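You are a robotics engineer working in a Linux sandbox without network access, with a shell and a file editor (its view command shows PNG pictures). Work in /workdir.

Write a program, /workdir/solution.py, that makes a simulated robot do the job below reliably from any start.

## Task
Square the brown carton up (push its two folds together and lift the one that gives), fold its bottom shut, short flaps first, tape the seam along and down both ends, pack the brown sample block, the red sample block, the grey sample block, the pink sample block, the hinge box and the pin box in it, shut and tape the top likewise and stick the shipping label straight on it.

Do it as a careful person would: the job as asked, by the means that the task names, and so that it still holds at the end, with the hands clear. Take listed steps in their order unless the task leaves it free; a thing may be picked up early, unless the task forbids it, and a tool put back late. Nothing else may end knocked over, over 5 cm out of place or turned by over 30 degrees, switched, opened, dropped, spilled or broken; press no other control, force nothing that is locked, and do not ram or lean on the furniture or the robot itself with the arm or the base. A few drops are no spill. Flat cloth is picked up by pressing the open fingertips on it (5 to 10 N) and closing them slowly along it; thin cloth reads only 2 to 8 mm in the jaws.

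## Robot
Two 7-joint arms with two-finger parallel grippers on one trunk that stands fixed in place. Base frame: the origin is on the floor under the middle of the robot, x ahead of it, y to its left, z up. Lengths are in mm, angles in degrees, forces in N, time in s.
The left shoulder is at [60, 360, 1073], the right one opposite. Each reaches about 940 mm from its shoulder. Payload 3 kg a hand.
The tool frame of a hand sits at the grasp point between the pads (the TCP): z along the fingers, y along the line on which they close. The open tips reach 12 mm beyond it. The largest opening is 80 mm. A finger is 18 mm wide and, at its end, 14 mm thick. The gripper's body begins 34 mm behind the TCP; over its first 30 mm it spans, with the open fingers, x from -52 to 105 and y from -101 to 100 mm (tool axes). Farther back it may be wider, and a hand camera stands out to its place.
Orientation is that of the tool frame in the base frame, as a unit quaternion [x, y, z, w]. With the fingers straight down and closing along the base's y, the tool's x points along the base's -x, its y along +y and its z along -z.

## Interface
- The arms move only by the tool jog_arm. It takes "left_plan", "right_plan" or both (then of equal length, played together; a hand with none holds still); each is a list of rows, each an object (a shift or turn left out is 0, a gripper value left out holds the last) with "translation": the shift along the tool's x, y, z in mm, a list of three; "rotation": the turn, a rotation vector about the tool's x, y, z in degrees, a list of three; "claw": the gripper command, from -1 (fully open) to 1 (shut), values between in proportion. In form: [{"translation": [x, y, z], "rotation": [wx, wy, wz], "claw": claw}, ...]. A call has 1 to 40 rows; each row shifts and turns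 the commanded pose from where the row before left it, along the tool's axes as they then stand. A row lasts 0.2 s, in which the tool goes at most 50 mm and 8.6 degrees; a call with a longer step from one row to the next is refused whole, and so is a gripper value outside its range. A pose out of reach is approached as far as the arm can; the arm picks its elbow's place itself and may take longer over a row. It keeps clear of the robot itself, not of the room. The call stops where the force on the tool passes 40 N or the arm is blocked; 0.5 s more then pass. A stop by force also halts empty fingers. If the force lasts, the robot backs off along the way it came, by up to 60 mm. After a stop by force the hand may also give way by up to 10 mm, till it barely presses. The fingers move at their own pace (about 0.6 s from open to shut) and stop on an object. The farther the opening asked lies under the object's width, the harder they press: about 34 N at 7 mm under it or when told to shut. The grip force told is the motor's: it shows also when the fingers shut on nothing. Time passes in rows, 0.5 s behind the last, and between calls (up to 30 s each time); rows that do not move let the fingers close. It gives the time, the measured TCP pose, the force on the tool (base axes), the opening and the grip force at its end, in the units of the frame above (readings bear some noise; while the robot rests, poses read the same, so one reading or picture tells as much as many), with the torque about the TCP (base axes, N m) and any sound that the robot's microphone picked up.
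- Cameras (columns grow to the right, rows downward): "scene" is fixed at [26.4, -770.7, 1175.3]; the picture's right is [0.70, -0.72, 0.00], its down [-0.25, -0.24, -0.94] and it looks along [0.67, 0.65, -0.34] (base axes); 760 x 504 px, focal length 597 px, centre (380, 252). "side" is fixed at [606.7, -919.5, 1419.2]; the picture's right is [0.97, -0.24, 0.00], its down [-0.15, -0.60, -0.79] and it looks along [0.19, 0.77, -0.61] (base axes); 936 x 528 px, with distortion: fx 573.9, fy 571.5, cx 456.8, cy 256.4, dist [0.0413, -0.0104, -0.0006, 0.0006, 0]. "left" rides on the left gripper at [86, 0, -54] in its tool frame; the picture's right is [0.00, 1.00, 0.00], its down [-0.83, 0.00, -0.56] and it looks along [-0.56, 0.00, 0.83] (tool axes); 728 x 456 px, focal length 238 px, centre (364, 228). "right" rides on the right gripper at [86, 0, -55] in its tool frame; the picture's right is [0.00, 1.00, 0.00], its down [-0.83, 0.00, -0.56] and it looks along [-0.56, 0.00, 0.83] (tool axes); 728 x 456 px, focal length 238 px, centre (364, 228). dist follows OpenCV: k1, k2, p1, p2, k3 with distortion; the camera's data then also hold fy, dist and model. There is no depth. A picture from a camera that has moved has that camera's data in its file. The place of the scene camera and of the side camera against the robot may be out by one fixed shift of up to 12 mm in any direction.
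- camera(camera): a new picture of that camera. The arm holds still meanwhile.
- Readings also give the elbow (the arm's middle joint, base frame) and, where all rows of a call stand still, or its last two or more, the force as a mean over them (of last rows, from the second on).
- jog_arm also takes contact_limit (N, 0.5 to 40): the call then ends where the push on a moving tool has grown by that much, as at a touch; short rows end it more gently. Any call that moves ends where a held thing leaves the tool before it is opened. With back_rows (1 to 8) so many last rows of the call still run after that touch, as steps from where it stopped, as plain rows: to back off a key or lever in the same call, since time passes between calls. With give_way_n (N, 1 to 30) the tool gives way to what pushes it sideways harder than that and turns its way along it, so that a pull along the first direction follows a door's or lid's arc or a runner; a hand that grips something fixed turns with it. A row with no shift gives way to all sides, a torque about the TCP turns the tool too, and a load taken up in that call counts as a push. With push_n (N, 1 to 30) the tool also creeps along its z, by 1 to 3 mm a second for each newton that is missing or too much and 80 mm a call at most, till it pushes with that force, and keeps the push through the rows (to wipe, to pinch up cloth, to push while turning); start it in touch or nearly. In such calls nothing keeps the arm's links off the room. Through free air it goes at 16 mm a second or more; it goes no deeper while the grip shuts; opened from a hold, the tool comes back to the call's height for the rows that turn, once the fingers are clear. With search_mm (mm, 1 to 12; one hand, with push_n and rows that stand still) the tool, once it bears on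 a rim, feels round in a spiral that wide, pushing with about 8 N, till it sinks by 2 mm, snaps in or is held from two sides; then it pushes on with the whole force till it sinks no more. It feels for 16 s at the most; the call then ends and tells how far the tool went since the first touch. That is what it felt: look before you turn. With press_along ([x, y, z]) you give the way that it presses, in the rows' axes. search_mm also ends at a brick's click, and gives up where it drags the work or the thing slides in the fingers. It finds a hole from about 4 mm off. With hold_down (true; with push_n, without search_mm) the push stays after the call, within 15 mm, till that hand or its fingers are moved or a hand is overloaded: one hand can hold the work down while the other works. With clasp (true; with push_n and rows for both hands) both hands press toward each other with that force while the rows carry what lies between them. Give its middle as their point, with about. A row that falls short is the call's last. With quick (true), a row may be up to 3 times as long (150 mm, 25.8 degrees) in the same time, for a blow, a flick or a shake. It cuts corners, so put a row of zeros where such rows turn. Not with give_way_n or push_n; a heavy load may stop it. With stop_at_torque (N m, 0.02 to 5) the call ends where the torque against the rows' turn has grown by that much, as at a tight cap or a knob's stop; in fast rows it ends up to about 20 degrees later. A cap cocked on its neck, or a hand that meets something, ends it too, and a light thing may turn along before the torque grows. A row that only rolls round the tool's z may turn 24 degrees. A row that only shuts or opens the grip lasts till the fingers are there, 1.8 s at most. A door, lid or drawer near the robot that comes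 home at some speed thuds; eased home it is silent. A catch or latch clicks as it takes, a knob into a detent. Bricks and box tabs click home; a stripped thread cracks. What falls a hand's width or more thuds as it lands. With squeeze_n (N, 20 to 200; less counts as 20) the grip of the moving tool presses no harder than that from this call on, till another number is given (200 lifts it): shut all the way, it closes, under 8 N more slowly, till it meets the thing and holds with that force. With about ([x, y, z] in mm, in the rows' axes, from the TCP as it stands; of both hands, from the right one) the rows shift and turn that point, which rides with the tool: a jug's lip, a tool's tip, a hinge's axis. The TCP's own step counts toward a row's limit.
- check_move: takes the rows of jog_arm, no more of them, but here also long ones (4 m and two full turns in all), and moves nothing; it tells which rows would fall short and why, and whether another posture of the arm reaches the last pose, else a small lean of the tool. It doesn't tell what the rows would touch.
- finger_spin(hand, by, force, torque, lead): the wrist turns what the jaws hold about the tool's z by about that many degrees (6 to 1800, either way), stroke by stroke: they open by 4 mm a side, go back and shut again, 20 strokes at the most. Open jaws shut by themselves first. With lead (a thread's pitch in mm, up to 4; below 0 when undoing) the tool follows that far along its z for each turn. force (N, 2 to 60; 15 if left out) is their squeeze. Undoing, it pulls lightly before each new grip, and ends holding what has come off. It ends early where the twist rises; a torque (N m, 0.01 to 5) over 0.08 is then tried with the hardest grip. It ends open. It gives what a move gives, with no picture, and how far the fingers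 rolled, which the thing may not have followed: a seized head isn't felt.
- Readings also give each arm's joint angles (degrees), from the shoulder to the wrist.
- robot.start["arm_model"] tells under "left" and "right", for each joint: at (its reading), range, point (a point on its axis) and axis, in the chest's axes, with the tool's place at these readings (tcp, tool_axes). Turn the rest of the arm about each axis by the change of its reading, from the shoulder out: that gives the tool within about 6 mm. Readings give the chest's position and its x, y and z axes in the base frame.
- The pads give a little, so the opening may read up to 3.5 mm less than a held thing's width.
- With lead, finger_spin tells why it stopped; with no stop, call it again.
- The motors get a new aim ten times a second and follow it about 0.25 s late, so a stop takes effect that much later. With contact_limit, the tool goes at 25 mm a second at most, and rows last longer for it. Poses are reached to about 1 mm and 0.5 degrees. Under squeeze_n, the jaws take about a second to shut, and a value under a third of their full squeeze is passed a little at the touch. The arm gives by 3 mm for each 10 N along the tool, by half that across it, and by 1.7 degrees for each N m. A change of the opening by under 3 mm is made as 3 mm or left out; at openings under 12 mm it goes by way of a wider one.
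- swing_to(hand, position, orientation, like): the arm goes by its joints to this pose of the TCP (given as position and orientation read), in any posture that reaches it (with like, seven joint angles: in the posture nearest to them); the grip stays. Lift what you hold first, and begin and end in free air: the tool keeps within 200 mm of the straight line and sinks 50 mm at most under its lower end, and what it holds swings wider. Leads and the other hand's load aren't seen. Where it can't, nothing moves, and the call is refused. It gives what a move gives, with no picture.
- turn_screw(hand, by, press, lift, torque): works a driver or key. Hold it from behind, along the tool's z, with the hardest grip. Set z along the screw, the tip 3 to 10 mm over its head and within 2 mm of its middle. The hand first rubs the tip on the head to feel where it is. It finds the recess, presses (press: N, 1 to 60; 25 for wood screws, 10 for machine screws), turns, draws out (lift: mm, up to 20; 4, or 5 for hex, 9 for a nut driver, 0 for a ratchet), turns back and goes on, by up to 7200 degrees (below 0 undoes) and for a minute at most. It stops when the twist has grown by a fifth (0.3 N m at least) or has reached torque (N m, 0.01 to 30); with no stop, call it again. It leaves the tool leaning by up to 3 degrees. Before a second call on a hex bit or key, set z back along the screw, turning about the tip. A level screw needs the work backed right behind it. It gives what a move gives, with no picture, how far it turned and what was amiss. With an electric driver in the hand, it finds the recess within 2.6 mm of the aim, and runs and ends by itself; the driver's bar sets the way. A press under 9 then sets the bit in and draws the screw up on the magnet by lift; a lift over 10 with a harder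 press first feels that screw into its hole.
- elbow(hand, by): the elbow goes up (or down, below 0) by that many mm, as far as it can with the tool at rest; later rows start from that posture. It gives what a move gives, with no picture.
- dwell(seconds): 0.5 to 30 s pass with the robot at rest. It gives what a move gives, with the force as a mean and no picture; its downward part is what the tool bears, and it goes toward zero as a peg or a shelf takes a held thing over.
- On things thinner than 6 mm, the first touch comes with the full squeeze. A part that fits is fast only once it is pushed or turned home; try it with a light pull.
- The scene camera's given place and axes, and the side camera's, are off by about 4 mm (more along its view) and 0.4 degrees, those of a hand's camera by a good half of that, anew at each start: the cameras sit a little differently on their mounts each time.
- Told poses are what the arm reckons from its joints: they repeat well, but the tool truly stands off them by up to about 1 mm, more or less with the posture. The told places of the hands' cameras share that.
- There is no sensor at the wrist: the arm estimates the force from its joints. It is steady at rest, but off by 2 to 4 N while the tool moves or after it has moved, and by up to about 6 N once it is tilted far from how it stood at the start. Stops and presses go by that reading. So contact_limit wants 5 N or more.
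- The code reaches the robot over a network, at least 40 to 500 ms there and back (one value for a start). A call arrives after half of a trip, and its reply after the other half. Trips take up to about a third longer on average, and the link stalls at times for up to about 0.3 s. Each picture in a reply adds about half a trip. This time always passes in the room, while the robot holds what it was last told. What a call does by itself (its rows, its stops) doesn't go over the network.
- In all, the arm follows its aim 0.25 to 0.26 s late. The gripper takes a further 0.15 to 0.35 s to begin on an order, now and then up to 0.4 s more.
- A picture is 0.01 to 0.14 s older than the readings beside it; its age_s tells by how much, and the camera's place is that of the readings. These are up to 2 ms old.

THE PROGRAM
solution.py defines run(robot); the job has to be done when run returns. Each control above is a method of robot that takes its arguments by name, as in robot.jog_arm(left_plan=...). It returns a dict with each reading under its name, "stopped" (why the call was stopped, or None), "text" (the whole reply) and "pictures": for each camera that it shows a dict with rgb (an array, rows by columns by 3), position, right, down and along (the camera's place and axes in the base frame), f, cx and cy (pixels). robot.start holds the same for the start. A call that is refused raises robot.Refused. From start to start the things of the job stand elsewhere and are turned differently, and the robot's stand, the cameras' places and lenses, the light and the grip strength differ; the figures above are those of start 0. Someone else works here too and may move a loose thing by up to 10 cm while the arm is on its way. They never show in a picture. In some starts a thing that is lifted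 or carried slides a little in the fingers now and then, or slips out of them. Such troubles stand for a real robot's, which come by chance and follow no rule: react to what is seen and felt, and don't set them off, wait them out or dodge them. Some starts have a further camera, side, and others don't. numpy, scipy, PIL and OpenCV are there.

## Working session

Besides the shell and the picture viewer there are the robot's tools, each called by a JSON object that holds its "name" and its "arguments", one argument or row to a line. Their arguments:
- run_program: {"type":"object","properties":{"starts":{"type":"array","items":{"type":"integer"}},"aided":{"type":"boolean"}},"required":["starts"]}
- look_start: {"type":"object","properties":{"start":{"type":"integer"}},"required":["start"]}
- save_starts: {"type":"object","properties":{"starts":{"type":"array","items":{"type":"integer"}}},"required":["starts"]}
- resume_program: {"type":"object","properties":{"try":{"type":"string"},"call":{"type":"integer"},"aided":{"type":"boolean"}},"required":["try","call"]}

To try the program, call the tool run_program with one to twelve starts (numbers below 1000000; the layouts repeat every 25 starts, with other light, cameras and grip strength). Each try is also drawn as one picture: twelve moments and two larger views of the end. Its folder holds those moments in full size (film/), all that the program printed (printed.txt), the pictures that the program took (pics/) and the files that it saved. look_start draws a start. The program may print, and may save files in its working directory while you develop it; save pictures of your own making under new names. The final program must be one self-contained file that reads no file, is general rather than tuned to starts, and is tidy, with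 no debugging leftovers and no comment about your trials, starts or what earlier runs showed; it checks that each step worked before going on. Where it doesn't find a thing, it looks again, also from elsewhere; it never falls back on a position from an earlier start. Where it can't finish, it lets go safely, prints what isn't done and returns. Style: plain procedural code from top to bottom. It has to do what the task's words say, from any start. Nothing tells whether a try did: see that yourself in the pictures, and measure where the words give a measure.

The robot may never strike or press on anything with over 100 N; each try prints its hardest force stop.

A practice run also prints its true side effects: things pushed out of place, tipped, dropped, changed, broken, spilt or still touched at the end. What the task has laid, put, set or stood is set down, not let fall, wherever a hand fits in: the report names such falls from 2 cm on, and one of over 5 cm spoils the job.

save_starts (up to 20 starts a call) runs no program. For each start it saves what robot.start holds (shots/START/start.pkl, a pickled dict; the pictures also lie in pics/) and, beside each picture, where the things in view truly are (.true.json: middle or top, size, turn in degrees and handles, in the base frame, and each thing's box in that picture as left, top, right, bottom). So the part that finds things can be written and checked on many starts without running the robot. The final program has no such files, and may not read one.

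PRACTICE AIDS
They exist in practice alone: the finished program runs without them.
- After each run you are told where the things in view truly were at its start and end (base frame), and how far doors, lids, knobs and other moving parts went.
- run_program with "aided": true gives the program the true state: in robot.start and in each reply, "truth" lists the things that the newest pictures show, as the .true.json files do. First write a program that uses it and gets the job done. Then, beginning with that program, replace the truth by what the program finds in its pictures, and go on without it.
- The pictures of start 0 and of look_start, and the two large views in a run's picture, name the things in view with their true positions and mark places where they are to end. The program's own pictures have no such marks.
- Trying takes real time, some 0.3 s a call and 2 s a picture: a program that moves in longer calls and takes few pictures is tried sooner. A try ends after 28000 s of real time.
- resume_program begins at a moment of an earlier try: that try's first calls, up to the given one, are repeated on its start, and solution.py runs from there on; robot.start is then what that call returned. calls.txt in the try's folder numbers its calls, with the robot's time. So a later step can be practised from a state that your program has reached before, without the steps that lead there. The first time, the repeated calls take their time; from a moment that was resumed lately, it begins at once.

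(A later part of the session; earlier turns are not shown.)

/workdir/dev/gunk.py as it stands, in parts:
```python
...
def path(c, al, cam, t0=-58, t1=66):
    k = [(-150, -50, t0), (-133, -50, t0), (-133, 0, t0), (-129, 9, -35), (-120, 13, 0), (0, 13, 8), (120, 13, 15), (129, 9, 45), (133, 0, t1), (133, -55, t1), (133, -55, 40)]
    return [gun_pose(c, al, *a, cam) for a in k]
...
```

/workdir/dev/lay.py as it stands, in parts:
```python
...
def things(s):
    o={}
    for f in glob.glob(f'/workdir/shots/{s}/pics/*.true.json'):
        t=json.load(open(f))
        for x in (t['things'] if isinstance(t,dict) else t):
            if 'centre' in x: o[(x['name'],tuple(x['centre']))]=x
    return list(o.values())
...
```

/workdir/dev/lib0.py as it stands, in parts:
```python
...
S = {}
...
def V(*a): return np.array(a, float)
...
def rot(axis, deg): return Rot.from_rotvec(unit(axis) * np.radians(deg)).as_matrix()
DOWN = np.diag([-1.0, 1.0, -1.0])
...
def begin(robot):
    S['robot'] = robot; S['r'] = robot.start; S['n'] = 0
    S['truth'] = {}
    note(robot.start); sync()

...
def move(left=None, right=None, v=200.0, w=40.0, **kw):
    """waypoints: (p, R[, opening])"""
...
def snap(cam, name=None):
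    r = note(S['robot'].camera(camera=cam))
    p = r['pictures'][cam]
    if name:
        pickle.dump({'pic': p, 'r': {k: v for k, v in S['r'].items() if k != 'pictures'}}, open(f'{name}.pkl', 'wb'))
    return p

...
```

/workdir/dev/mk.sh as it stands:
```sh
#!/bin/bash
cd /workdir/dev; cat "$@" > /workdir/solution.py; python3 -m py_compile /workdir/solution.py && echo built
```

```bash
cd /workdir && cat dev/lib0.py && cat dev/kin0.py && cat dev/f1.py
```

```text
import json, pickle, re, time
import numpy as np
import cv2
from scipy.spatial.transform import Rotation as Rot

S = {}
HANDS = ("left", "right")
X, Y, Z = np.eye(3)

def V(*a): return np.array(a, float)
def unit(v): return np.asarray(v, float) / np.linalg.norm(v)
def rot(axis, deg): return Rot.from_rotvec(unit(axis) * np.radians(deg)).as_matrix()
DOWN = np.diag([-1.0, 1.0, -1.0])
def frame(z, y=None, x=None):
    z = unit(z)
    if y is not None:
        y = unit(np.asarray(y, float) - z * np.dot(y, z)); x = np.cross(y, z)
    else:
        x = unit(np.asarray(x, float) - z * np.dot(x, z)); y = np.cross(z, x)
    return np.column_stack([x, y, z])

def begin(robot):
    S['robot'] = robot; S['r'] = robot.start; S['n'] = 0
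    S['truth'] = {}
    note(robot.start); sync()

def sync():
    S['cmd'] = {h: pose(h) for h in HANDS}

def cmd(h): return S['cmd'][h][0].copy(), S['cmd'][h][1].copy()

def force(h): return np.array(S['r'][h + '_ft_force'])

def note(r):
    if 'left_position' in r or 'right_position' in r:
        S['r'] = {**S['r'], **r}
    S['last'] = r
    if 'left_position' in r:
        with open('trace.txt', 'a') as f:
            f.write(f"{r['clock']} " + ' | '.join(f"{r[h + '_position']} F{r[h + '_ft_force']} T{r[h + '_ft_torque']} o{r[h + '_opening']} q{[round(a) for a in r[h + '_joint angles']]}" for h in HANDS) + f" {r.get('stopped') or ''}\n")
        extra = [l for l in r.get('text', '').split('\n') if l.strip() and not l.startswith(('clock', 'left_', 'right_', 'chest', 'stopped', 'truth', 'taken', 'left joints', 'right joints'))]
        if extra and S.get('talk', True): print('  TEXT', ' / '.join(extra)[:300])
    tr = r.get('truth')
    if tr:
        for t in (tr['things'] if isinstance(tr, dict) else tr):
            S['truth'][t['name']] = t
    return r

def pose(h):
    r = S['r']
    return np.array(r[h + '_position'], float), Rot.from_quat(r[h + '_orientation']).as_matrix()

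def claw_of(mm): return float(np.clip(1 - mm / 40.0, -1, 1))

def move(left=None, right=None, v=200.0, w=40.0, **kw):
    """waypoints: (p, R[, opening])"""
    plans = {h: pl for h, pl in (("left", left), ("right", right)) if pl is not None}
    for h in plans:
        if isinstance(plans[h], tuple): plans[h] = [plans[h]]
    n = max(len(p) for p in plans.values())
    cur = {h: cmd(h) for h in plans}
    rows = {h: [] for h in plans}; owner = []
    for i in range(n):
        k = 1; tg = {}
        for h, pl in plans.items():
            wp = pl[min(i, len(pl) - 1)]
            p = cur[h][0] if wp[0] is None else np.asarray(wp[0], float)
            R = cur[h][1] if wp[1] is None else wp[1]
            rv = Rot.from_matrix(cur[h][1].T @ R).as_rotvec()
            tg[h] = (p, R, rv, wp[2] if len(wp) > 2 else None)
            k = max(k, int(np.ceil(np.linalg.norm(p - cur[h][0]) / (v * 0.2) - 1e-6)), int(np.ceil(np.degrees(np.linalg.norm(rv)) / (w * 0.2) - 1e-6)))
        owner += [i] * k
        for h in plans:
            p, R, rv, op = tg[h]
            for j in range(k):
                Rj = cur[h][1] @ Rot.from_rotvec(rv * j / k).as_matrix()
                row = {"translation": (Rj.T @ (p - cur[h][0]) / k).tolist(), "rotation": np.degrees(rv / k).tolist()}
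                if op is not None: row["claw"] = claw_of(op)
                rows[h].append(row)
            cur[h] = (p, R)
    total = len(next(iter(rows.values())))
    for a in range(0, total, 40):
        r = note(S['robot'].jog_arm(**{h + "_plan": rows[h][a:a + 40] for h in rows}, **kw))
        if r['stopped']:
            print('  STOPPED', r['stopped'][:95]); sync()
            if 'held thing left' in r['stopped'] and S.get('persist') and S.get('depth', 0) < 6:
                i = owner[a + int(re.search(r'row (\d+)', r['stopped']).group(1)) - 1]
                S['depth'] = S.get('depth', 0) + 1
                r = move(**{h: pl[min(i, len(pl) - 1):] for h, pl in plans.items()}, v=v, w=w, **kw)
                S['depth'] -= 1
            return r
        if 'out of reach' in r['text']:
            sync(); return r
    S['cmd'].update(cur)
    return r

def grip(h, mm, **kw):
    return note(S['robot'].jog_arm(**{h + "_plan": [{"claw": claw_of(mm)}]}, **kw))

def show(tag=''):
    r = S['r']
    o = f"[{tag}] t={r['clock']}"
    for h in HANDS:
        p, R = pose(h)
        o += f" | {h[0]} p={np.round(p,1).tolist()} F={r[h+'_ft_force']} op={r[h+'_opening']}"
    print(o)

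def snap(cam, name=None):
    r = note(S['robot'].camera(camera=cam))
    p = r['pictures'][cam]
    if name:
        pickle.dump({'pic': p, 'r': {k: v for k, v in S['r'].items() if k != 'pictures'}}, open(f'{name}.pkl', 'wb'))
    return p

CAM_OFF = V(86, 0, -54)
def look_pose(eye, target, roll_right):
    """tool pose that puts the camera at eye, looking at target, picture's right toward roll_right"""
    al = unit(np.asarray(target, float) - eye)
    rt = unit(np.asarray(roll_right, float) - al * np.dot(roll_right, al))
    dn = np.cross(al, rt)
    C = np.column_stack([V(0, 1, 0), unit(V(-.8275, 0, -.5614)), unit(V(-.5614, 0, .8275))])
    R = np.column_stack([rt, dn, al]) @ C.T
    return eye - R @ CAM_OFF, R

def truth(name=None):
    tr = S['last'].get('truth') or []
    for t in tr: S['truth'][t['name']] = t
    return S['truth'].get(name)

def carton(tag='', cam='side'):
    if cam: snap(cam)
    now = {t['name'].replace('brown carton', '').strip(): t for t in S['last']['truth'] if 'carton' in t['name']}
    c = now.get('', {})
    o = f"<{tag}> c={c.get('centre')} yaw={c.get('yaw')} tilt={c.get('tilt')} "
    o += ' '.join(f"{''.join(w[0] for w in n.split())}={t['now']:.0f}" for n, t in sorted(now.items()) if 'now' in t)
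    print(o)
    return now

def swing(h, p, R, like=None):
    kw = dict(like=[float(a) for a in like]) if like is not None else {}
    r = note(S['robot'].swing_to(hand=h, position=[float(a) for a in p], orientation=Rot.from_matrix(R).as_quat().tolist(), **kw))
    if r['stopped']: print('  SWING STOPPED', r['stopped'][:95])
    S['cmd'][h] = pose(h)
    return r

def joints(h): return [round(a) for a in S['r'][h + '_joint angles']]
def sh(tag, h='right'):
    print(tag, h[0], np.round(pose(h)[0] - cmd(h)[0], 1), S['r'][h + '_ft_force'], S['r'][h + '_ft_torque'], S['r'][h + '_opening'], joints(h), S['r'].get('sound') or '')

def both(ks, **kw): return move(left=[k['left'] for k in ks], right=[k['right'] for k in ks], **kw)
def sh2(tag): sh(tag, 'left'); sh(tag, 'right')
DH = [(0, 333, 0), (0, 0, -90), (0, 316, 90), (82.5, 0, 90), (-82.5, 384, -90), (0, 0, 90), (88, 0, 90)]
LO = np.radians([-164, -99, -164, -174, -164, 1, -164]); HI = np.radians([164, 99, 164, -6, 164, 213, 164])
def q_of(h, a):
    a = np.array(a, float); s = 1 if h == 'right' else -1
    return np.radians([s * a[0], a[1], s * a[2], -a[3], s * a[4], 180 - a[5], s * (45 + a[6])])
def a_of(h, q):
    d = np.degrees(q); s = 1 if h == 'right' else -1
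    return np.array([s * d[0], d[1], s * d[2], -d[3], s * d[4], 180 - d[5], s * d[6] - 45])
def fk(h, q):
    T = np.eye(4); T[:3, 3] = [60, 360 if h == 'left' else -360, 740]; Ts = []
    for (a, d, al), t in zip(DH, q):
        ca, sa = np.cos(np.radians(al)), np.sin(np.radians(al)); c, s = np.cos(t), np.sin(t)
        T = T @ np.array([[c, -s, 0, a], [s * ca, c * ca, -sa, -sa * d], [s * sa, c * sa, ca, ca * d], [0, 0, 0, 1]]); Ts.append(T)
    E = np.eye(4); E[:3, :3] = Rot.from_euler('z', 135 if h == 'right' else 225, degrees=True).as_matrix(); E[2, 3] = 207
    Ts.append(T @ E)
    return Ts
def jac(Ts):
    p = Ts[-1][:3, 3]
    return np.array([np.r_[np.cross(T[:3, 2], p - T[:3, 3]) / 1000, T[:3, 2] * .3] for T in Ts[:7]]).T

MID = (LO + HI) / 2
def step_ik(h, q, p, R, iters=30, null=0.0):
    for _ in range(iters):
        Ts = fk(h, q); E = Ts[-1]
        e = np.r_[(p - E[:3, 3]) / 1000, .3 * Rot.from_matrix(R @ E[:3, :3].T).as_rotvec()]
        err = np.linalg.norm(e)
        if err < 2e-5 and not null: break
        J = jac(Ts)
        m = np.minimum(q - LO, HI - q)
        g = np.where(m < 0.5, np.sign(MID - q) * (0.5 - m), 0)
        Jp = J.T @ np.linalg.inv(J @ J.T + 1e-5 * np.eye(6) + 0.05 * err**2 * np.eye(6))
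        dq = Jp @ e + (np.eye(7) - Jp @ J) @ g * null
        dq *= min(1, 0.3 / (np.abs(dq).max() + 1e-9))
        q = np.clip(q + dq, LO, HI)
    E = fk(h, q)[-1]
    return q, np.linalg.norm(np.r_[(p - E[:3, 3]), 300 * Rot.from_matrix(R @ E[:3, :3].T).as_rotvec()])
def margin(q): return np.degrees(np.minimum(q - LO, HI - q).min())
def solve(h, p, R, n=12):
    rng = np.random.default_rng(0); out = []
    for i in range(n):
        q = np.radians([0, 20, 0, -100, 0, 120, 45]) + rng.uniform(-1, 1, 7) * np.radians([40, 20, 50, 20, 150, 40, 150])
        q, e = step_ik(h, np.clip(q, LO, HI), p, R, 50, 0.3); q, e = step_ik(h, q, p, R, 10)
        if e < 1: out.append(q)
    return sorted(out, key=lambda q: -margin(q))
def follow(h, q, poses, null=0.1):
    qs = []; worst = 0
    for p, R in poses:
        q, e = step_ik(h, q, p, R, 4, null); q, e = step_ik(h, q, p, R, 6); qs.append(q); worst = max(worst, e)
    return qs, worst
def interp(wps, mm=15, deg=5):
    out = [wps[0]]
    for (p0, R0), (p1, R1) in zip(wps, wps[1:]):
        rv = Rot.from_matrix(R0.T @ R1).as_rotvec()
        k = int(max(1, np.linalg.norm(p1 - p0) / mm, np.degrees(np.linalg.norm(rv)) / deg) + .999)
        out += [(p0 + (p1 - p0) * j / k, R0 @ Rot.from_rotvec(rv * j / k).as_matrix()) for j in range(1, k + 1)]
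    return out
BALLS = [(2, (0, 0, -80), 62), (2, (0, 0, -160), 62), (2, (82, 50, 0), 58), (3, (0, 0, 45), 58), (3, (-82, 80, 0), 62),
         (4, (0, 0, -220), 60), (4, (0, 50, -160), 42), (4, (0, 80, -100), 30), (4, (0, 85, -50), 32), (4, (0, 65, 0), 55), (5, (0, 0, 5), 55),
         (5, (88, 30, 0), 50), (5, (88, -10, 0), 50), (6, (0, 0, 75), 48), (6, (42, 42, 84), 30)]
BALLS += [(7, (0, y, z), 33) for y in (-70, -35, 0, 35, 70) for z in (-66, -85)] + [(7, (-35, 0, -55), 22), (7, (-35, 0, -80), 22), (7, (86, 0, -54), 20), (7, (55, 0, -75), 14), (7, (0, 0, -10), 20)]
def balls(h, q):
    Ts = fk(h, q)
    return np.array([np.r_[Ts[i][:3, :3] @ c + Ts[i][:3, 3], r] for i, c, r in BALLS])
def gap(a, b): return (np.linalg.norm(a[:, None, :3] - b[None, :, :3], axis=2) - a[:, None, 3] - b[None, :, 3]).min()
def box_gap(b, lo, hi): return (np.linalg.norm(np.maximum(0, np.maximum(np.array(lo) - b[:, :3], b[:, :3] - hi)), axis=1) - b[:, 3]).min()
def table_gap(b): return box_gap(b[:-1], (535, -1000, 600), (1200, 500, 740))
def best_path(h, wps, n=12, top=2):
    P = interp(wps); res = []
    for q in solve(h, *P[0], n):
        if any(np.abs(q - r[3]).max() < .3 for r in res): continue
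        qs, e = follow(h, q, P)
        res.append((e, min(map(margin, qs)), qs, q))
    res.sort(key=lambda r: (r[0] > 1, -r[1]))
    if not res: print(h, 'start unreachable')
    for e, m, qs, q in res[:top]:
        print(h, f'err {e:.1f} margin {m:.0f} elbow {min(a_of(h, q)[3] for q in qs):.0f} table {min(table_gap(balls(h, q)) for q in qs):.0f}', np.round(a_of(h, qs[0])).astype(int).tolist(), '->', np.round(a_of(h, qs[-1])).astype(int).tolist())
    return res

def _rz(t):
    c, s, o = np.cos(t), np.sin(t), np.zeros_like(t)
    return np.stack([np.stack([c, -s, o], -1), np.stack([s, c, o], -1), np.stack([o, o, o + 1], -1)], -2)
RX90 = np.array([[1., 0, 0], [0, 0, -1], [0, 1, 0]])
def postures(h, p, R, step=2.0):
    """all joint sets (n x 7) that reach the pose, sampled along the last joint"""
    q7 = np.radians(np.arange(-164, 164.1, step))
    sh = np.array([60, 360 if h == 'left' else -360, 1073.])
    R6 = R @ _rz(np.array(-np.radians(135 if h == 'right' else 225))) @ _rz(-q7) @ RX90.T
    s = sh - (p - 207 * R[:, 2] - 88 * R6[:, :, 0])
    s6 = np.einsum('nji,nj->ni', R6, s)
    L1, L2 = np.hypot(316, 82.5), np.hypot(384, 82.5)
    with np.errstate(invalid='ignore'):
        q4 = np.arccos((L1 ** 2 + L2 ** 2 - (s ** 2).sum(1)) / (2 * L1 * L2)) + np.arctan2(316, 82.5) + np.arctan2(384, 82.5) - 2 * np.pi
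        sx = -82.5 * np.cos(q4) - 316 * np.sin(q4) + 82.5; sz = 82.5 * np.sin(q4) - 316 * np.cos(q4) - 384
        d = np.arccos(sz / np.hypot(s6[:, 0], s6[:, 1]))
    out = []
    for sg in (1, -1):
        q6 = (np.arctan2(s6[:, 0], s6[:, 1]) + sg * d) % (2 * np.pi)
        R5 = R6 @ _rz(-q6) @ RX90.T
        s5 = np.einsum('nji,nj->ni', R5, s)
        q5 = np.arctan2(-s5[:, 1] / sx, s5[:, 0] / sx)
        R3 = R5 @ _rz(-q5) @ RX90 @ _rz(-q4) @ RX90.T
        for k in (1, -1):
            out.append(np.column_stack([np.arctan2(k * R3[:, 1, 2], k * R3[:, 0, 2]), k * np.arccos(np.clip(R3[:, 2, 2], -1, 1)), np.arctan2(k * R3[:, 2, 1], -k * R3[:, 2, 0]), q4, q5, q6, q7]))
    q = np.vstack(out)
    return q[((q > LO) & (q < HI)).all(1)]
def margins(q): return np.degrees(np.minimum(q - LO, HI - q).min(-1))
def best(h, p, R, k=2, tab=10):
    q = postures(h, p, R); q = q[np.argsort(-margins(q))]; out = []
    for a in q:
        if all(np.abs(a - b).max() > 1.5 for b in out) and table_gap(balls(h, a)) > tab: out.append(a)
        if len(out) == k: break
    return ' ; '.join(f"m{margin(a):.0f} {np.round(a_of(h, a)).astype(int).tolist()}" for a in out)

def q_now(h): return q_of(h, S['r'][h + '_joint angles'])
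def glide_path(h, p, R, like=None):
    q0 = q_now(h); qs = postures(h, p, R)
    q1 = qs[np.argmin(((qs - (q0 if like is None else q_of(h, like))) ** 2).sum(1))]
    n = int(np.abs(q1 - q0).max() / np.radians(12)) + 2
    return [(E[:3, 3], E[:3, :3]) for E in (fk(h, q0 + (q1 - q0) * k / n)[-1] for k in range(1, n))] + [(p, R)]
C = V(658, -268, 929); B = rot(Z, 48)
def short_pose(y, z, lean=0, op=80, c=C, B=B):
    return {h: (c + B @ V(-33, s * y, z), B @ rot(X, -s * lean) @ DOWN, op) for h, s in (('left', 1), ('right', -1))}
SHORT = [(190, 75, 0), (135, 72, 0), (128, 50, 6), (128, 18, 12), (128, -5, 12), (131, -24, 5)]
def long_pose(ph, r=62, back=0, c=C, B=B, y=60):
    out = {}
    for h, s, a, R in (('left', 1, ph[0], rot(X, -30) @ rot(Y, 30) @ rot(Z, 180) @ DOWN), ('right', -1, ph[1], rot(Y, -28) @ DOWN)):
        a = np.radians(a)
        dv = V(-s * np.sin(a), 0, np.cos(a)); n = V(s * np.cos(a), 0, np.sin(a))
        tip = V(85 * s, y, 0) + r * dv + (2 + back) * n
        corners = np.array([[x, y, 0] for x in (-9, 9) for y in (-14, 14)]) @ R.T
        out[h] = (c + B @ (tip - 12 * R[:, 2] - n * (corners @ n).min()), B @ R, 0)
    return out
def box_frame(cam='scene'):
    snap(cam); t = truth('brown carton inside')
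    print('   inside', t)
    return t


def hold_pose(ph, y=95, dz=0, lean=30, c=C, B=B, r=72):
    a = np.radians(ph); R = rot(X, -lean) @ rot(Z, -90) @ DOWN
    half = min(40, 85 - r * np.sin(a))
    low = 12 * np.cos(np.radians(lean)) + 9 * np.sin(np.radians(lean))
    return (c + B @ V(0, y, r * np.cos(a) + 2 + low + dz), B @ R, 2 * half)
def gun_pose(s, z, th, c=C, B=B):
    d = B @ Y
    u = -(np.sin(np.radians(th)) * d + np.cos(np.radians(th)) * Z)
    v = -(np.cos(np.radians(th)) * d - np.sin(np.radians(th)) * Z)
    return c + s * d + z * Z - 189 * u + 27 * v, np.column_stack([u, v, np.cross(u, v)]) @ DOWN
def tape(tag=''):
    for t in S['last'].get('truth') or []:
        if 'tape' in t['name']: print('   ', tag, {k: v for k, v in t.items() if k not in ('box', 'handles', 'foot_top_z')})
def inhand(tag, cam='side'):
    snap(cam); t = [t for t in S['last']['truth'] if 'gun' in t['name']]
    p, R = pose('right')
    print(tag, 'gun', np.round(R.T @ (np.array(t[0]['centre']) - p)) if t else None, np.round(p - cmd('right')[0], 1), S['r']['right_ft_force'], S['r']['right_opening'], joints('right'))
def hold2_pose(z, c=C, B=B):
    R = rot(Z, -8) @ rot(X, -40) @ rot(Z, -90) @ DOWN
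    return (c + B @ V(55, 30, 15 + z), R, 0)
```

```bash
cd /workdir && cat dev/e5.py && echo ------- && cat dev/e9.py && echo ------ && cat dev/e10.py && echo ----- && cat dev/e11.py && echo ---- && cat dev/geo.py dev/cam.py dev/lay.py dev/mont.py; nproc; free -g
```

```text
def square(x=715):
    R = frame(-Z, x=Y)
    move(left=[(V(x, -66, 900), R, 20), (V(x, -66, 757), R, 20)], right=[(V(x, -515, 900), R, 20), (V(x, -515, 757), R, 20)])
    move(left=(V(x, -76, 754), R), right=(V(x, -504, 757), R), v=30)
    def at(th, d=2.5, back=0):
        a = np.radians(th)
        tilt = np.clip((th - 25) * 0.8, 0, 20); shift = np.clip((th - 15) * 2.0, 0, 80)
        RL = rot(X, -tilt) @ R
        prof = [RL @ V(*q) + V(0, 0, 11) for q in ((-52, 0, -34), (-52, 0, -94))]
        need = max([9] + [-q[1] + 3.5 / np.sin(a) - q[2] / np.tan(a) for q in prof if a > 0.3])
        q = V(x, -504 + d + 170 * (1 - np.cos(a)) - 3 * np.sin(a) - shift - back, 757 + 170 * (np.sin(a) - 0.035))
        return dict(left=(V(x, -85 + need - d - shift, 754.5), RL), right=(q, R))
    def path(ths, v=50):
        k = [at(t) for t in ths]
        move(left=[a['left'] for a in k], right=[a['right'] for a in k], v=v)
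    for th, d in ((2, 15), (8, 15), (14, 10), (20, 7), (30, 5), (45, 3)):
        move(**at(th, d), v=20)
    path(np.arange(45, 114.1, 69 / 8)); carton('up', 'right')
    path(np.arange(105, 44, -10))
    move(right=(cmd('right')[0] - 15 * Y, R), left=(cmd('left')[0] + 10 * Y, None), v=30)
    move(right=(cmd('right')[0] + 100 * Z, R), left=(cmd('left')[0] + V(0, 30, 200), R))
    move(right=(V(500, -620, 1100), DOWN))
    return carton('set')

def run(robot):
    begin(robot)
    e = V(600, -347, 867)
    F = lambda t, az=20: rot(Y, t) @ rot(Z, az) @ frame(X, x=Y)
    grip('right', 36)
    move(right=(V(520, -380, 1000), frame(-Z, x=Y)), left=(V(560, 200, 1080), DOWN))
    swing('right', e + V(-50, -18, 40), F(25), [21, 5, -23, 151, 148, 46, -65]); sh('swung')
    move(right=[(e + V(-25, -10, 6), F(15)), (e + V(6, 0, 0), F(15))], v=60); sh('at')
    piv = V(872, -347, 740)
    arc = lambda t: piv + rot(Y, t) @ (e + V(6, 0, 0) - piv)
    move(right=[(arc(3), F(15), 20), (arc(8), F(15), 10), (arc(14), F(15), 0)], v=50); grip('right', 0); sh('grip'); carton('grip', 'scene')
    move(right=(V(640, -335, 1040), F(40)), v=100, w=25); move(right=[(V(680, -280, 1075), F(70)), (V(720, -220, 1040), F(90))], v=100, w=25)
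    sync(); move(right=(V(720, -220, 1008), F(90)), v=60); sh('down')
    grip('right', 30); move(right=(V(720, -220, 1100), None)); carton('free', 'scene')
    c = V(643, -241, 0)
    def at(th, z, op=None):
        R = rot(Z, th - 90) @ DOWN
        return dict(left=(c + V(0, 121, z), R) + ((op,) if op is not None else ()), right=(c + V(0, -121, z), R) + ((op,) if op is not None else ()))
    move(right=(c + V(0, -121, 1100), rot(Z, -27) @ DOWN, 50))
    move(**at(63, 1080, 50)); move(**at(63, 1000, 50), v=80); sh('at', 'left'); sh('at'); carton('at', 'scene')
    th = 63
    for peak in (135, 150, 165):
        move(**at(th, 1000, 0)); move(**at(th, 1000, 0)); move(**at(th, 1005, 0))
        move(**at(peak, 1005), w=25); sh(peak, 'left'); sh(peak); carton(peak, 'scene')
        move(**at(85, 1001), w=25); move(**at(85, 1001, 80)); move(**at(85, 1001, 80))
        th = carton('set', 'left')['left wall']['now']
        move(**at(th, 1000, 80))
-------
C = V(665, -265, 927); B = rot(Z, 45)
def short_pose(y, z, lean=0, op=80, c=C, B=B):
    return {h: (c + B @ V(-33, s * y, z), B @ rot(X, -s * lean) @ DOWN, op) for h, s in (('left', 1), ('right', -1))}
SHORT = [(190, 75, 0), (135, 72, 0), (128, 50, 6), (128, 18, 12), (128, -5, 12), (131, -24, 5)]
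def long_pose(ph, r=62, back=0, c=C, B=B, y=60):
    out = {}
    for h, s, a, R in (('left', 1, ph[0], rot(X, -30) @ rot(Y, 30) @ rot(Z, 180) @ DOWN), ('right', -1, ph[1], rot(Y, -28) @ DOWN)):
        a = np.radians(a)
        dv = V(-s * np.sin(a), 0, np.cos(a)); n = V(s * np.cos(a), 0, np.sin(a))
        tip = V(85 * s, y, 0) + r * dv + (2 + back) * n
        corners = np.array([[x, y, 0] for x in (-9, 9) for y in (-14, 14)]) @ R.T
        out[h] = (c + B @ (tip - 12 * R[:, 2] - n * (corners @ n).min()), B @ R, 0)
    return out
def box_frame(cam='scene'):
    snap(cam); t = truth('brown carton inside')
    print('   inside', t)
    return t

def run(robot):
    begin(robot); S['persist'] = True
    def at(c, al, z, op, th=88):
        Bx = rot(Z, al); R = rot(Z, al + th - 90) @ DOWN
        return {h: (V(c[0], c[1], z) + Bx @ V(0, 121 * s, 0), R, op) for h, s in (('left', 1), ('right', -1))}
    c0 = V(643, -241, 0)
    both([at(c0, 0, 1000, 0, 85)] * 2); both([at(c0, 0, 1004, 0, 85)])
    both([at(c0 + (C - c0) * k / 5, 9 * k, 1004, 0, 92) for k in range(1, 6)], w=25); both([at(C, 45, 1000, 0, 92)])
    both([at(C, 45, 1000, 80, 92)] * 4); both([at(C, 45, 1045, 80, 92)]); carton('turned', 'scene'); box_frame()
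    both([short_pose(190, 118)] + [short_pose(*a) for a in SHORT[:1]], v=100)
    for a in SHORT[1:] + [(145, -24, 0), (153, -24, 0), (159, -24, 0)]:
        both([short_pose(*a)], v=50); sh2(a); carton(a, 'scene')
    both([short_pose(*a) for a in ((135, -24, 3), (128, -5, 10), (128, 30, 10), (135, 90, 0))], v=80); carton('set', 'scene'); box_frame('left')
------

def run(robot):
    begin(robot); S['persist'] = True
    k = long_pose((0, 0), back=25)
    both([{h: (cmd(h)[0] + 50 * Z, None, 0) for h in HANDS}])
    move(left=(cmd('left')[0] + V(0, 80, 0), rot(Z, -60) @ DOWN))
    both([{h: (k[h][0] + 90 * Z, k[h][1], 0) for h in HANDS}]); both([k, long_pose((0, 0), back=6)], v=100); sh2('at'); carton('at', 'scene')
    for seq in (((0, 0), (10, 10), (20, 20)), ((35, 35), (50, 50)), ((65, 45), (78, 40), (88, 35)), ((70, 45), (50, 55), (45, 70), (42, 80), (42, 88))):
        both([long_pose(a) for a in seq], v=50); sh2(seq[-1]); carton(seq[-1], 'scene')
    both([long_pose((42, 65)), long_pose((42, 42)), long_pose((35, 35), back=30)], v=80); carton('set', 'scene')
    R = rot(Z, 10) @ DOWN
    g = V(640, -659, 767) + 48 * rot(Z, 10) @ X
    move(right=(cmd('right')[0] + V(0, -100, 80), None), left=(cmd('left')[0] + 60 * Z, None))
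    move(right=[(g + 250 * Z, R, 50), (g + 100 * Z, R, 50), (g, R, 50)], left=hold_pose(45, dz=60))
    for k in range(3):
        grip('right', 0); sh('grip')
        move(right=(g + 25 * Z, R), v=40); sh('lift')
        if S['r']['right_opening'] > 15: break
        move(right=[(g + 25 * Z, R, 50), (g + 25 * Z, R, 50), (g, R, 50)], v=40)
    move(right=(g + 150 * Z, R), v=100)
    move(left=[hold_pose(a) for a in (45, 55, 65, 75, 85, 90)] + [hold_pose(90, dz=-3)], v=50); sh('hold', 'left'); carton('hold', 'scene'); box_frame('left')
-----
def run(robot):
    begin(robot); S['persist'] = True
    move(left=hold_pose(90, dz=-9), v=30)
    move(right=(V(680, -600, 1100), None), v=150)
    move(right=glide_path('right', *gun_pose(-150, 40, -30), like=[-10, 45, -10, 75, 105, 72, 95]), v=150, w=30); inhand('swung')
    move(right=gun_pose(-143, -55, -38), v=60); inhand('near')
    move(right=[gun_pose(-131, -55, -38)] * 2, v=25); inhand('press')
    move(right=[gun_pose(-131, -3, -38), gun_pose(-129, 4, -32), gun_pose(-124, 7, -20), gun_pose(-118, 8, -5)], v=30, w=15); inhand('edge')
    move(right=gun_pose(-15, 7, 5), v=40); inhand('mid')
    move(left=hold_pose(90, dz=40), v=60)
    move(left=(V(640, 0, 1100), hold2_pose(0)[1], 0))
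    move(right=[gun_pose(80, 8, 8), gun_pose(112, 10, 10), gun_pose(120, 11, 15), gun_pose(126, 9, 32), gun_pose(130, 3, 46)], v=40, w=15); inhand('edge'); carton('edge', 'left')
    move(left=[hold2_pose(60), hold2_pose(5)], v=100); move(left=hold2_pose(-7), v=30); sh('hold2', 'left'); carton('hold2', 'left')
    for z in (-10, -30, -55):
        move(right=gun_pose(130, z, 46), v=30); inhand(z)
    for th in (42, 38, 34, 30, 25):
        move(right=gun_pose(130 + max(0, 40 - th) * .4, -55, th), v=30, w=10); inhand(th)
    for s, z in ((145, -55), (170, -55), (200, -30)):
        move(right=gun_pose(s, z, 25), v=30); inhand(s)
    move(right=gun_pose(200, 60, 10), v=60); inhand('up')
    move(left=hold2_pose(60)); move(left=look_pose(V(560, 20, 960), V(570, -190, 900), -X)); carton('end', 'left')
----
import numpy as np
from lib0 import V, rot, X, Y, Z
def parts(op):
    o = op / 2
    return {'body': ((-32, -101, -104), (32, 101, -34)), 'block': ((-52, -22, -94), (-32, 22, -34)), 'cam': ((67, -18, -73), (105, 18, -35)), 'stick': ((32, -6, -98), (72, 6, -60)),
            'wrist': ((-46, -46, -260), (46, 46, -104)), 'f+': ((-9, o, -12), (9, o + 14, 12)), 'f-': ((-9, -o - 14, -12), (9, -o, 12)),
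            's+': ((-10, o + 3, -34), (10, o + 26, -12)), 's-': ((-10, -o - 26, -34), (10, -o - 3, -12))}
def panel(o, a, b, step=4):
    na, nb = int(np.linalg.norm(a) / step) + 2, int(np.linalg.norm(b) / step) + 2
    return (o + np.linspace(0, 1, na)[:, None, None] * a + np.linspace(0, 1, nb)[None, :, None] * b).reshape(-1, 3)
def box(L=0, R=0, N=0, F=0):
    """box frame: origin at rim centre, long axis y; flap angles (0 upright, 90 shut)"""
    s, c = lambda d: np.sin(np.radians(d)), lambda d: np.cos(np.radians(d))
    return {'L': panel(V(-79, 120, -4), 158 * X, 86 * V(0, -s(L), c(L))), 'R': panel(V(-79, -120, -4), 158 * X, 86 * V(0, s(R), c(R))),
            'N': panel(V(-85, -120, 0), 240 * Y, 86 * V(s(N), 0, c(N))), 'F': panel(V(85, -120, 0), 240 * Y, 86 * V(-s(F), 0, c(F))),
            'walls': np.vstack([panel(V(x, -120, -101), 240 * Y, 101 * Z) for x in (-85, 85)] + [panel(V(-85, y, -101), 170 * X, 97 * Z) for y in (-120, 120)]),
            'floor': panel(V(-85, -120, -97), 170 * X, 240 * Y, 8)}
def clear(p, R, op, pans, below=12):
    out = {}
    for pn, P in pans.items():
        Q = (P - p) @ R
        for hn, (lo, hi) in parts(op).items():
            d = np.maximum(np.array(lo) - Q, Q - np.array(hi))
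            sd = (np.linalg.norm(np.maximum(d, 0), axis=1) + np.minimum(d.max(1), 0)).min() - 1.75
            if sd < below: out[hn + ':' + pn] = int(round(sd))
    return out
import numpy as np, cv2
def project(pic, P):
    P = np.asarray(P, float); d = P - pic['position']
    z = d @ pic['along']; x = d @ pic['right'] / z; y = d @ pic['down'] / z
    if 'dist' in pic:
        k1, k2, p1, p2, k3 = pic['dist']; r2 = x * x + y * y; g = 1 + k1 * r2 + k2 * r2 * r2 + k3 * r2 ** 3
        x, y = x * g + 2 * p1 * x * y + p2 * (r2 + 2 * x * x), y * g + p1 * (r2 + 2 * y * y) + 2 * p2 * x * y
    return np.stack([pic['cx'] + pic['f'] * x, pic['cy'] + pic.get('fy', pic['f']) * y], -1)
def ortho(pic, z, x0, x1, y0, y1, s=1.0):
    """top view: rows = -x (far is up), cols = -y"""
    xs = np.arange(x1, x0, -1 / s); ys = np.arange(y1, y0, -1 / s)
    P = np.stack(list(np.meshgrid(xs, ys, indexing='ij')) + [np.full((len(xs), len(ys)), float(z))], -1)
    uv = project(pic, P).astype(np.float32) - 0.5
    return cv2.remap(pic['rgb'], uv[..., 0], uv[..., 1], cv2.INTER_CUBIC)
import json,glob,pickle,sys,numpy as np,cv2
sys.path.insert(0,'/workdir/dev')
from cam import *
def things(s):
    o={}
    for f in glob.glob(f'/workdir/shots/{s}/pics/*.true.json'):
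        t=json.load(open(f))
        for x in (t['things'] if isinstance(t,dict) else t):
            if 'centre' in x: o[(x['name'],tuple(x['centre']))]=x
    return list(o.values())
if __name__=='__main__':
    tiles=[]; k=0.24
    for s in range(25):
        im=np.full((125,305,3),255,np.uint8)
        def px(p): return (int((400-p[1])*k),int((1000-p[0])*k))
        for y in (0,-360,360): cv2.line(im,px((1000,y)),px((480,y)),(200,200,200))
        cv2.line(im,px((535,400)),px((535,-900)),(200,200,200))
        for t in things(s):
            if 'size' not in t: continue
            c=np.array(t['centre'][:2]); a=np.radians(t['yaw']); u=np.array([np.cos(a),np.sin(a)]); v=np.array([-u[1],u[0]]); L,W=t['size'][:2]
            col=(0,0,0)
            if t['name']=='brown carton': c=c+85*u; L,W=410,272; col=(0,120,200)
            if 'gun' in t['name']: col=(0,0,255)
            if 'label' in t['name']: col=(255,0,0)
            cv2.polylines(im,[np.array([px(c+i*L/2*u+j*W/2*v) for i,j in((1,1),(1,-1),(-1,-1),(-1,1))])],True,col,1,cv2.LINE_AA)
        cv2.putText(im,str(s),(2,12),0,.45,(0,0,0)); cv2.rectangle(im,(0,0),(304,124),(0,0,0)); tiles.append(im)
    cv2.imwrite('/workdir/tmp/a.png',np.vstack([np.hstack(tiles[i:i+5]) for i in range(0,25,5)]))
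import sys, cv2, numpy as np
# usage: mont.py out cols scale file[:x0,y0,x1,y1] ...
out, cols, sc = sys.argv[1], int(sys.argv[2]), float(sys.argv[3])
ims = []
for a in sys.argv[4:]:
    f, *c = a.split(':')
    im = cv2.imread(f)
    if c:
        x0, y0, x1, y1 = map(int, c[0].split(',')); im = im[y0:y1, x0:x1]
    im = cv2.resize(im, None, fx=sc, fy=sc, interpolation=cv2.INTER_CUBIC if sc > 1 else cv2.INTER_AREA)
    cv2.putText(im, f.split('/')[-1][:-4], (4, 14), 0, 0.5, (0, 255, 255), 1)
    ims.append(im)
H = max(i.shape[0] for i in ims); W = max(i.shape[1] for i in ims)
ims = [cv2.copyMakeBorder(i, 0, H - i.shape[0], 0, W - i.shape[1], 0) for i in ims]
while len(ims) % cols: ims.append(np.zeros_like(ims[0]))
cv2.imwrite(out, np.vstack([np.hstack(ims[i:i + cols]) for i in range(0, len(ims), cols)]))
2
               total        used        free      shared  buff/cache   available
Mem:               3           0           3           0           0           3
Swap:              0           0           0
```

View /workdir/tmp/a.png

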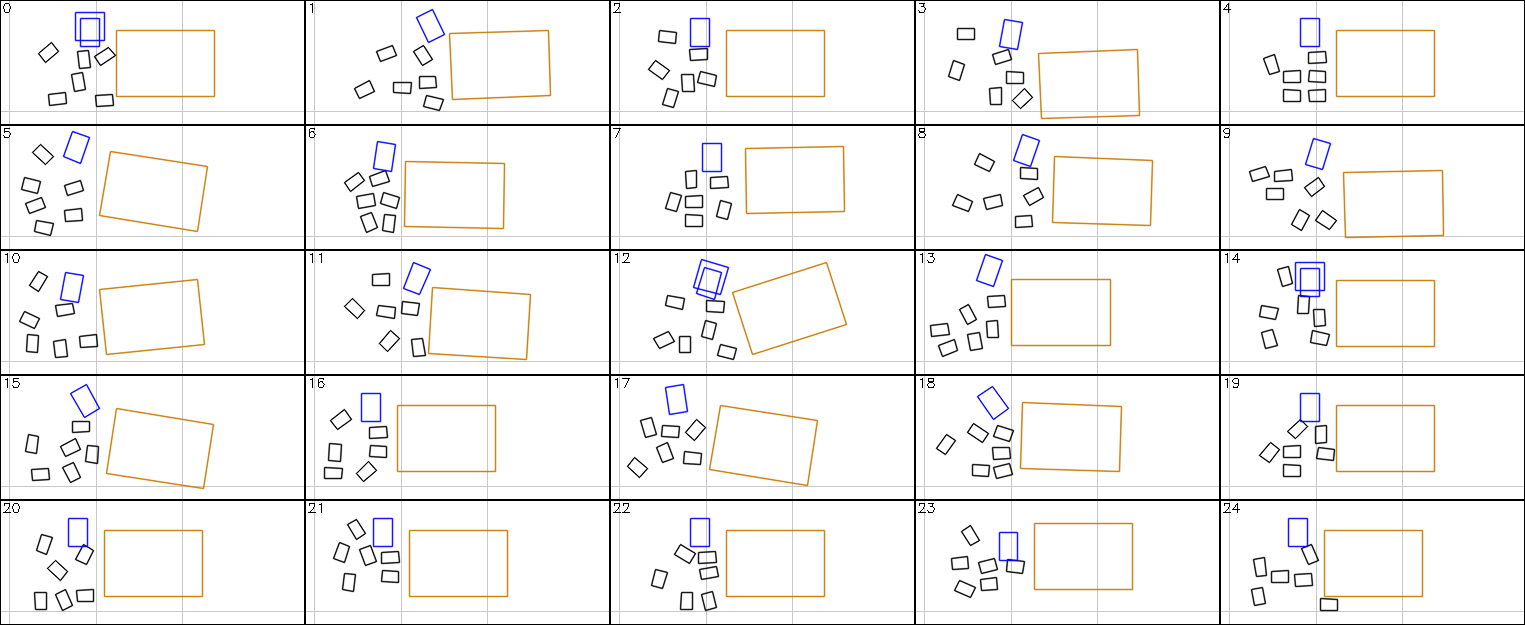

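View /workdir/start0/pics/000_scene.png

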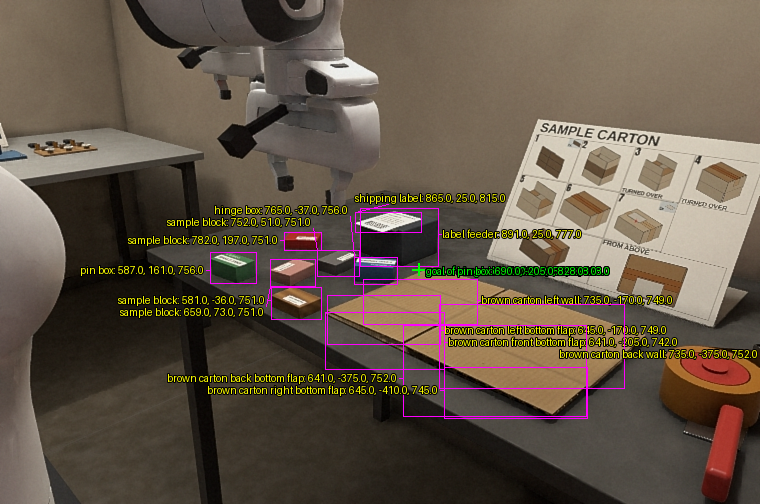

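View /workdir/start0/pics/000_side.png

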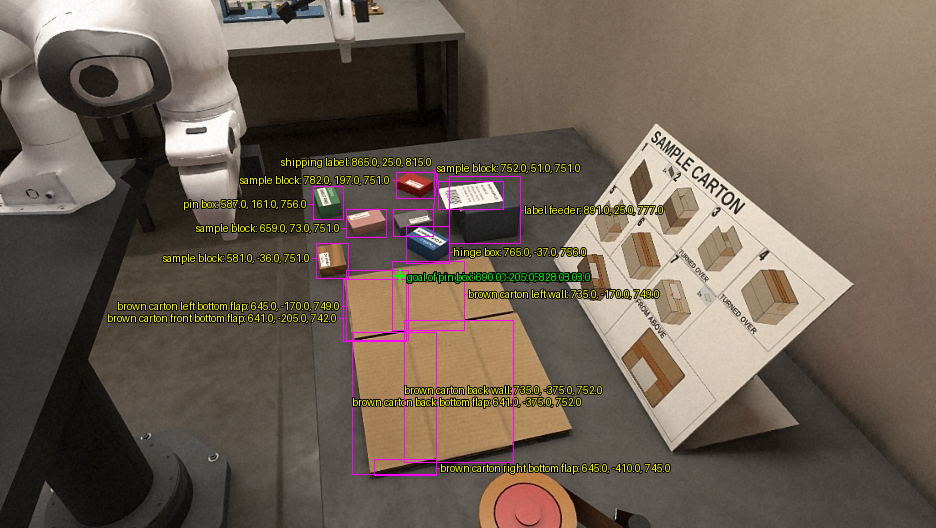

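```bash
cd /workdir && python3 -c "
import sys; sys.path.insert(0,'dev')
from lay import *
for s in range(25):
    T=things(s); o=f'{s:2d} '
    for n in ('brown carton','tape gun','shipping label'):
        t=[x for x in T if x['name']==n or (n=='tape gun' and 'gun' in x['name'])]
        o+=' | '+(f\"{[int(a) for a in t[0]['centre'][:2]]} {t[0].get('yaw')}\" if t else '-')
    d=pickle.load(open(f'shots/{s}/start.pkl','rb'))
    o+=f\" L{[int(a) for a in d['left_position']]} R{[int(a) for a in d['right_position']]} {list(d['pictures'])[-1]} ch{[round(a) for a in d['chest position']]}\"
    print(o)
"; python3 dev/mont.py tmp/a.png 2 1 shots/3/pics/000_left.png shots/3/pics/000_right.png shots/12/pics/000_left.png shots/12/pics/000_right.png
```

```text
 0  | [735, -205] -90.0 | - | [865, 25] -90.0 L[663, 215, 1060] R[470, -217, 997] side ch[0, 0, 1073]
 1  | [727, -328] -88.0 | - | [891, -122] -64.0 L[407, 53, 1083] R[416, -326, 1064] side ch[0, 0, 1073]
 2  | [735, -205] -90.0 | - | [865, 25] -90.0 L[598, 225, 980] R[627, -310, 985] side ch[0, 0, 1073]
 3  | [646, -241] -88.0 | - | [855, 0] -100.0 L[619, 218, 1074] R[622, -290, 1076] side ch[0, 0, 1073]
 4  | [735, -205] -90.0 | - | [865, 25] -90.0 L[481, 207, 989] R[571, -321, 1017] side ch[0, 0, 1073]
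 5  | [737, -156] -99.0 | - | [907, 81] -111.0 L[625, 274, 997] R[639, -216, 1035] side ch[0, 0, 1073]
 6  | [709, -138] -91.0 | - | [869, 68] -99.0 L[480, 195, 1019] R[519, -210, 1000] side ch[0, 0, 1073]
 7  | [770, -285] -89.0 | - | [865, -25] -90.0 L[410, 592, 1083] R[520, -266, 976] side ch[0, 0, 1073]
 8  | [727, -297] -92.0 | - | [895, -65] -109.0 L[601, 181, 1082] R[499, -335, 1045] side ch[0, 0, 1073]
 9  | [669, -239] -89.0 | - | [879, -8] -107.0 L[623, 299, 1063] R[484, -275, 1069] side ch[0, 0, 1073]
10  | [711, -150] -84.0 | - | [844, 101] -100.0 L[475, 217, 981] R[613, -168, 1003] side ch[0, 0, 1073]
11  | [698, -242] -94.0 | - | [880, -65] -112.0 L[563, 239, 1022] R[579, -359, 1062] side ch[0, 0, 1073]
12  | [730, -267] -72.0 | - | [861, -14] -106.0 L[656, 181, 994] R[495, -343, 1068] side ch[0, 0, 1073]
13  | [740, -123] -90.0 | - | [913, 89] -109.0 L[519, 243, 1051] R[629, -231, 1082] side ch[0, 0, 1073]
14  | [735, -205] -90.0 | - | [865, 25] -90.0 L[657, 226, 983] R[555, -284, 1082] side ch[0, 0, 1073]
15  | [706, -183] -99.0 | - | [891, 45] -60.0 L[617, 309, 1014] R[613, -233, 982] side ch[0, 0, 1073]
16  | [735, -105] -90.0 | - | [865, 125] -90.0 L[532, 245, 1035] R[588, -152, 1037] side ch[0, 0, 1073]
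17  | [721, -156] -99.0 | - | [898, 123] -83.0 L[455, 238, 1081] R[586, -145, 1026] side ch[0, 0, 1073]
18  | [744, -165] -92.0 | - | [885, 75] -56.0 L[568, 221, 1065] R[642, -230, 1056] side ch[0, 0, 1073]
19  | [735, -205] -90.0 | - | [865, 25] -90.0 L[633, 224, 978] R[618, -272, 1075] side ch[0, 0, 1073]
20  | [735, -155] -90.0 | - | [865, 75] -90.0 L[570, 308, 1004] R[502, -224, 978] side ch[0, 0, 1073]
21  | [735, -155] -90.0 | - | [865, 75] -90.0 L[461, 247, 1084] R[600, -286, 1015] side ch[0, 0, 1073]
22  | [735, -205] -90.0 | - | [865, 25] -90.0 L[521, 136, 976] R[617, -245, 1075] side ch[0, 0, 1073]
23  | [765, -216] -90.0 | - | [806, 10] -90.0 L[571, 288, 1043] R[493, -216, 988] side ch[0, 0, 1073]
24  | [735, -155] -90.0 | - | [865, 75] -90.0 L[596, 202, 1020] R[593, -293, 1021] side ch[0, 0, 1073]
```

View /workdir/tmp/a.png

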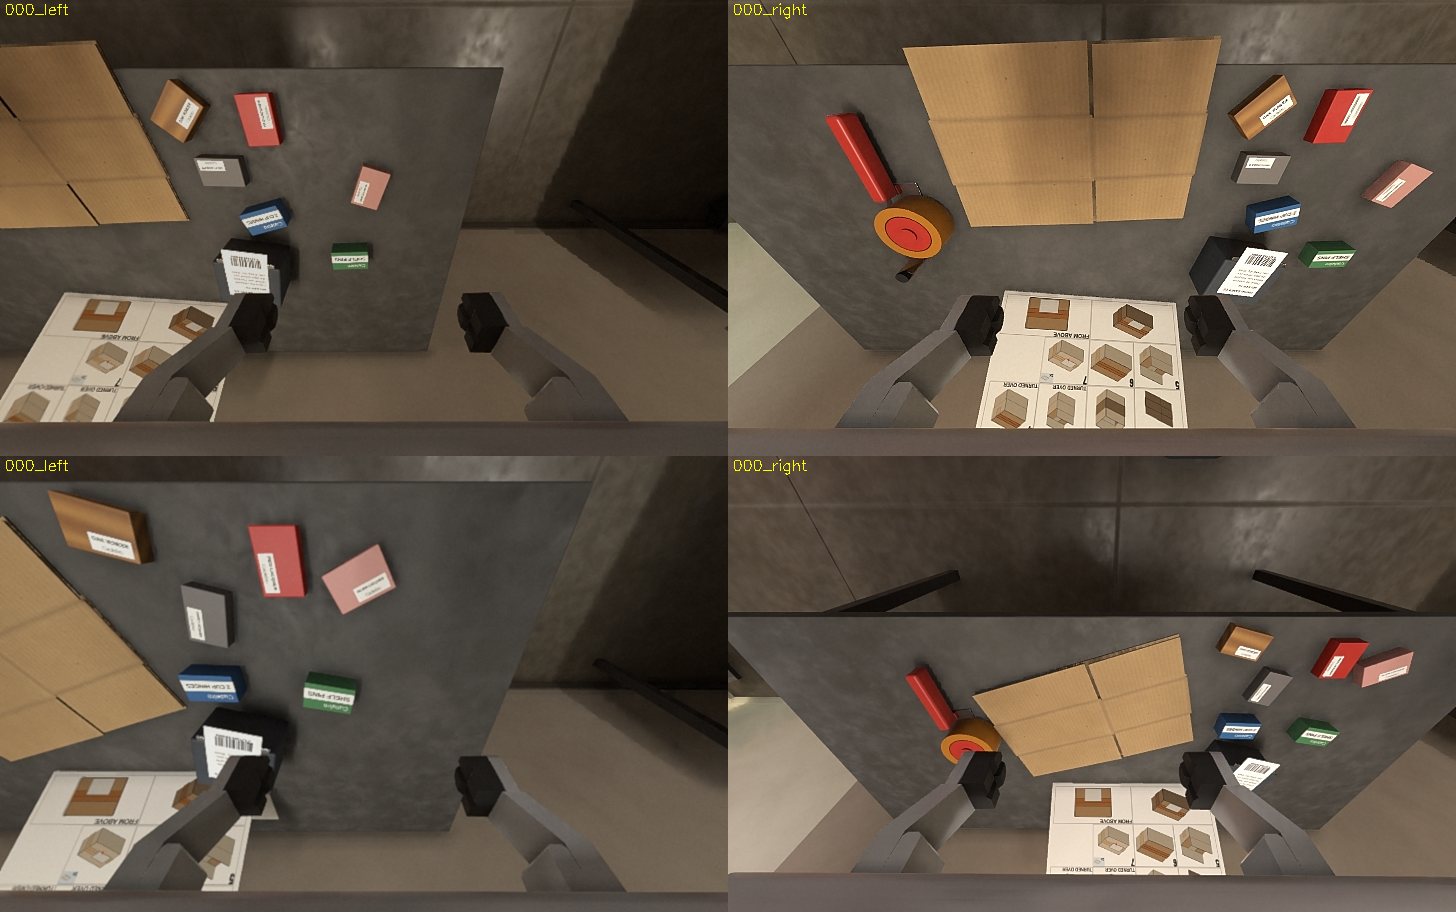

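```bash
cd /workdir && cat > dev/e13.py <<'EOF'

def run(robot):
    begin(robot); S['talk'] = False
    T = lambda a: rot(Y, a) @ DOWN
    def shot(h, n):
        p = snap(h)
        pickle.dump({'pic': p, 'r': {k: v for k, v in S['r'].items() if k not in ('pictures',)}, 'truth': S['last'].get('truth')}, open(f'{n}.pkl', 'wb'))
    move(left=(V(646, 130, 1060), DOWN), right=(V(620, -400, 1100), DOWN))
    shot('left', 'a'); shot('right', 'b')
    move(left=(V(700, 130, 980), T(18)), right=(V(700, -300, 1030), T(18)))
    shot('left', 'c'); shot('right', 'd')
    move(left=(V(740, 50, 950), T(0)), right=(V(700, -600, 980), T(15)))
    shot('left', 'e'); shot('right', 'f')
    print(S['r']['clock'])
EOF
dev/mk.sh lib0.py e13.py
```

```text
built
```

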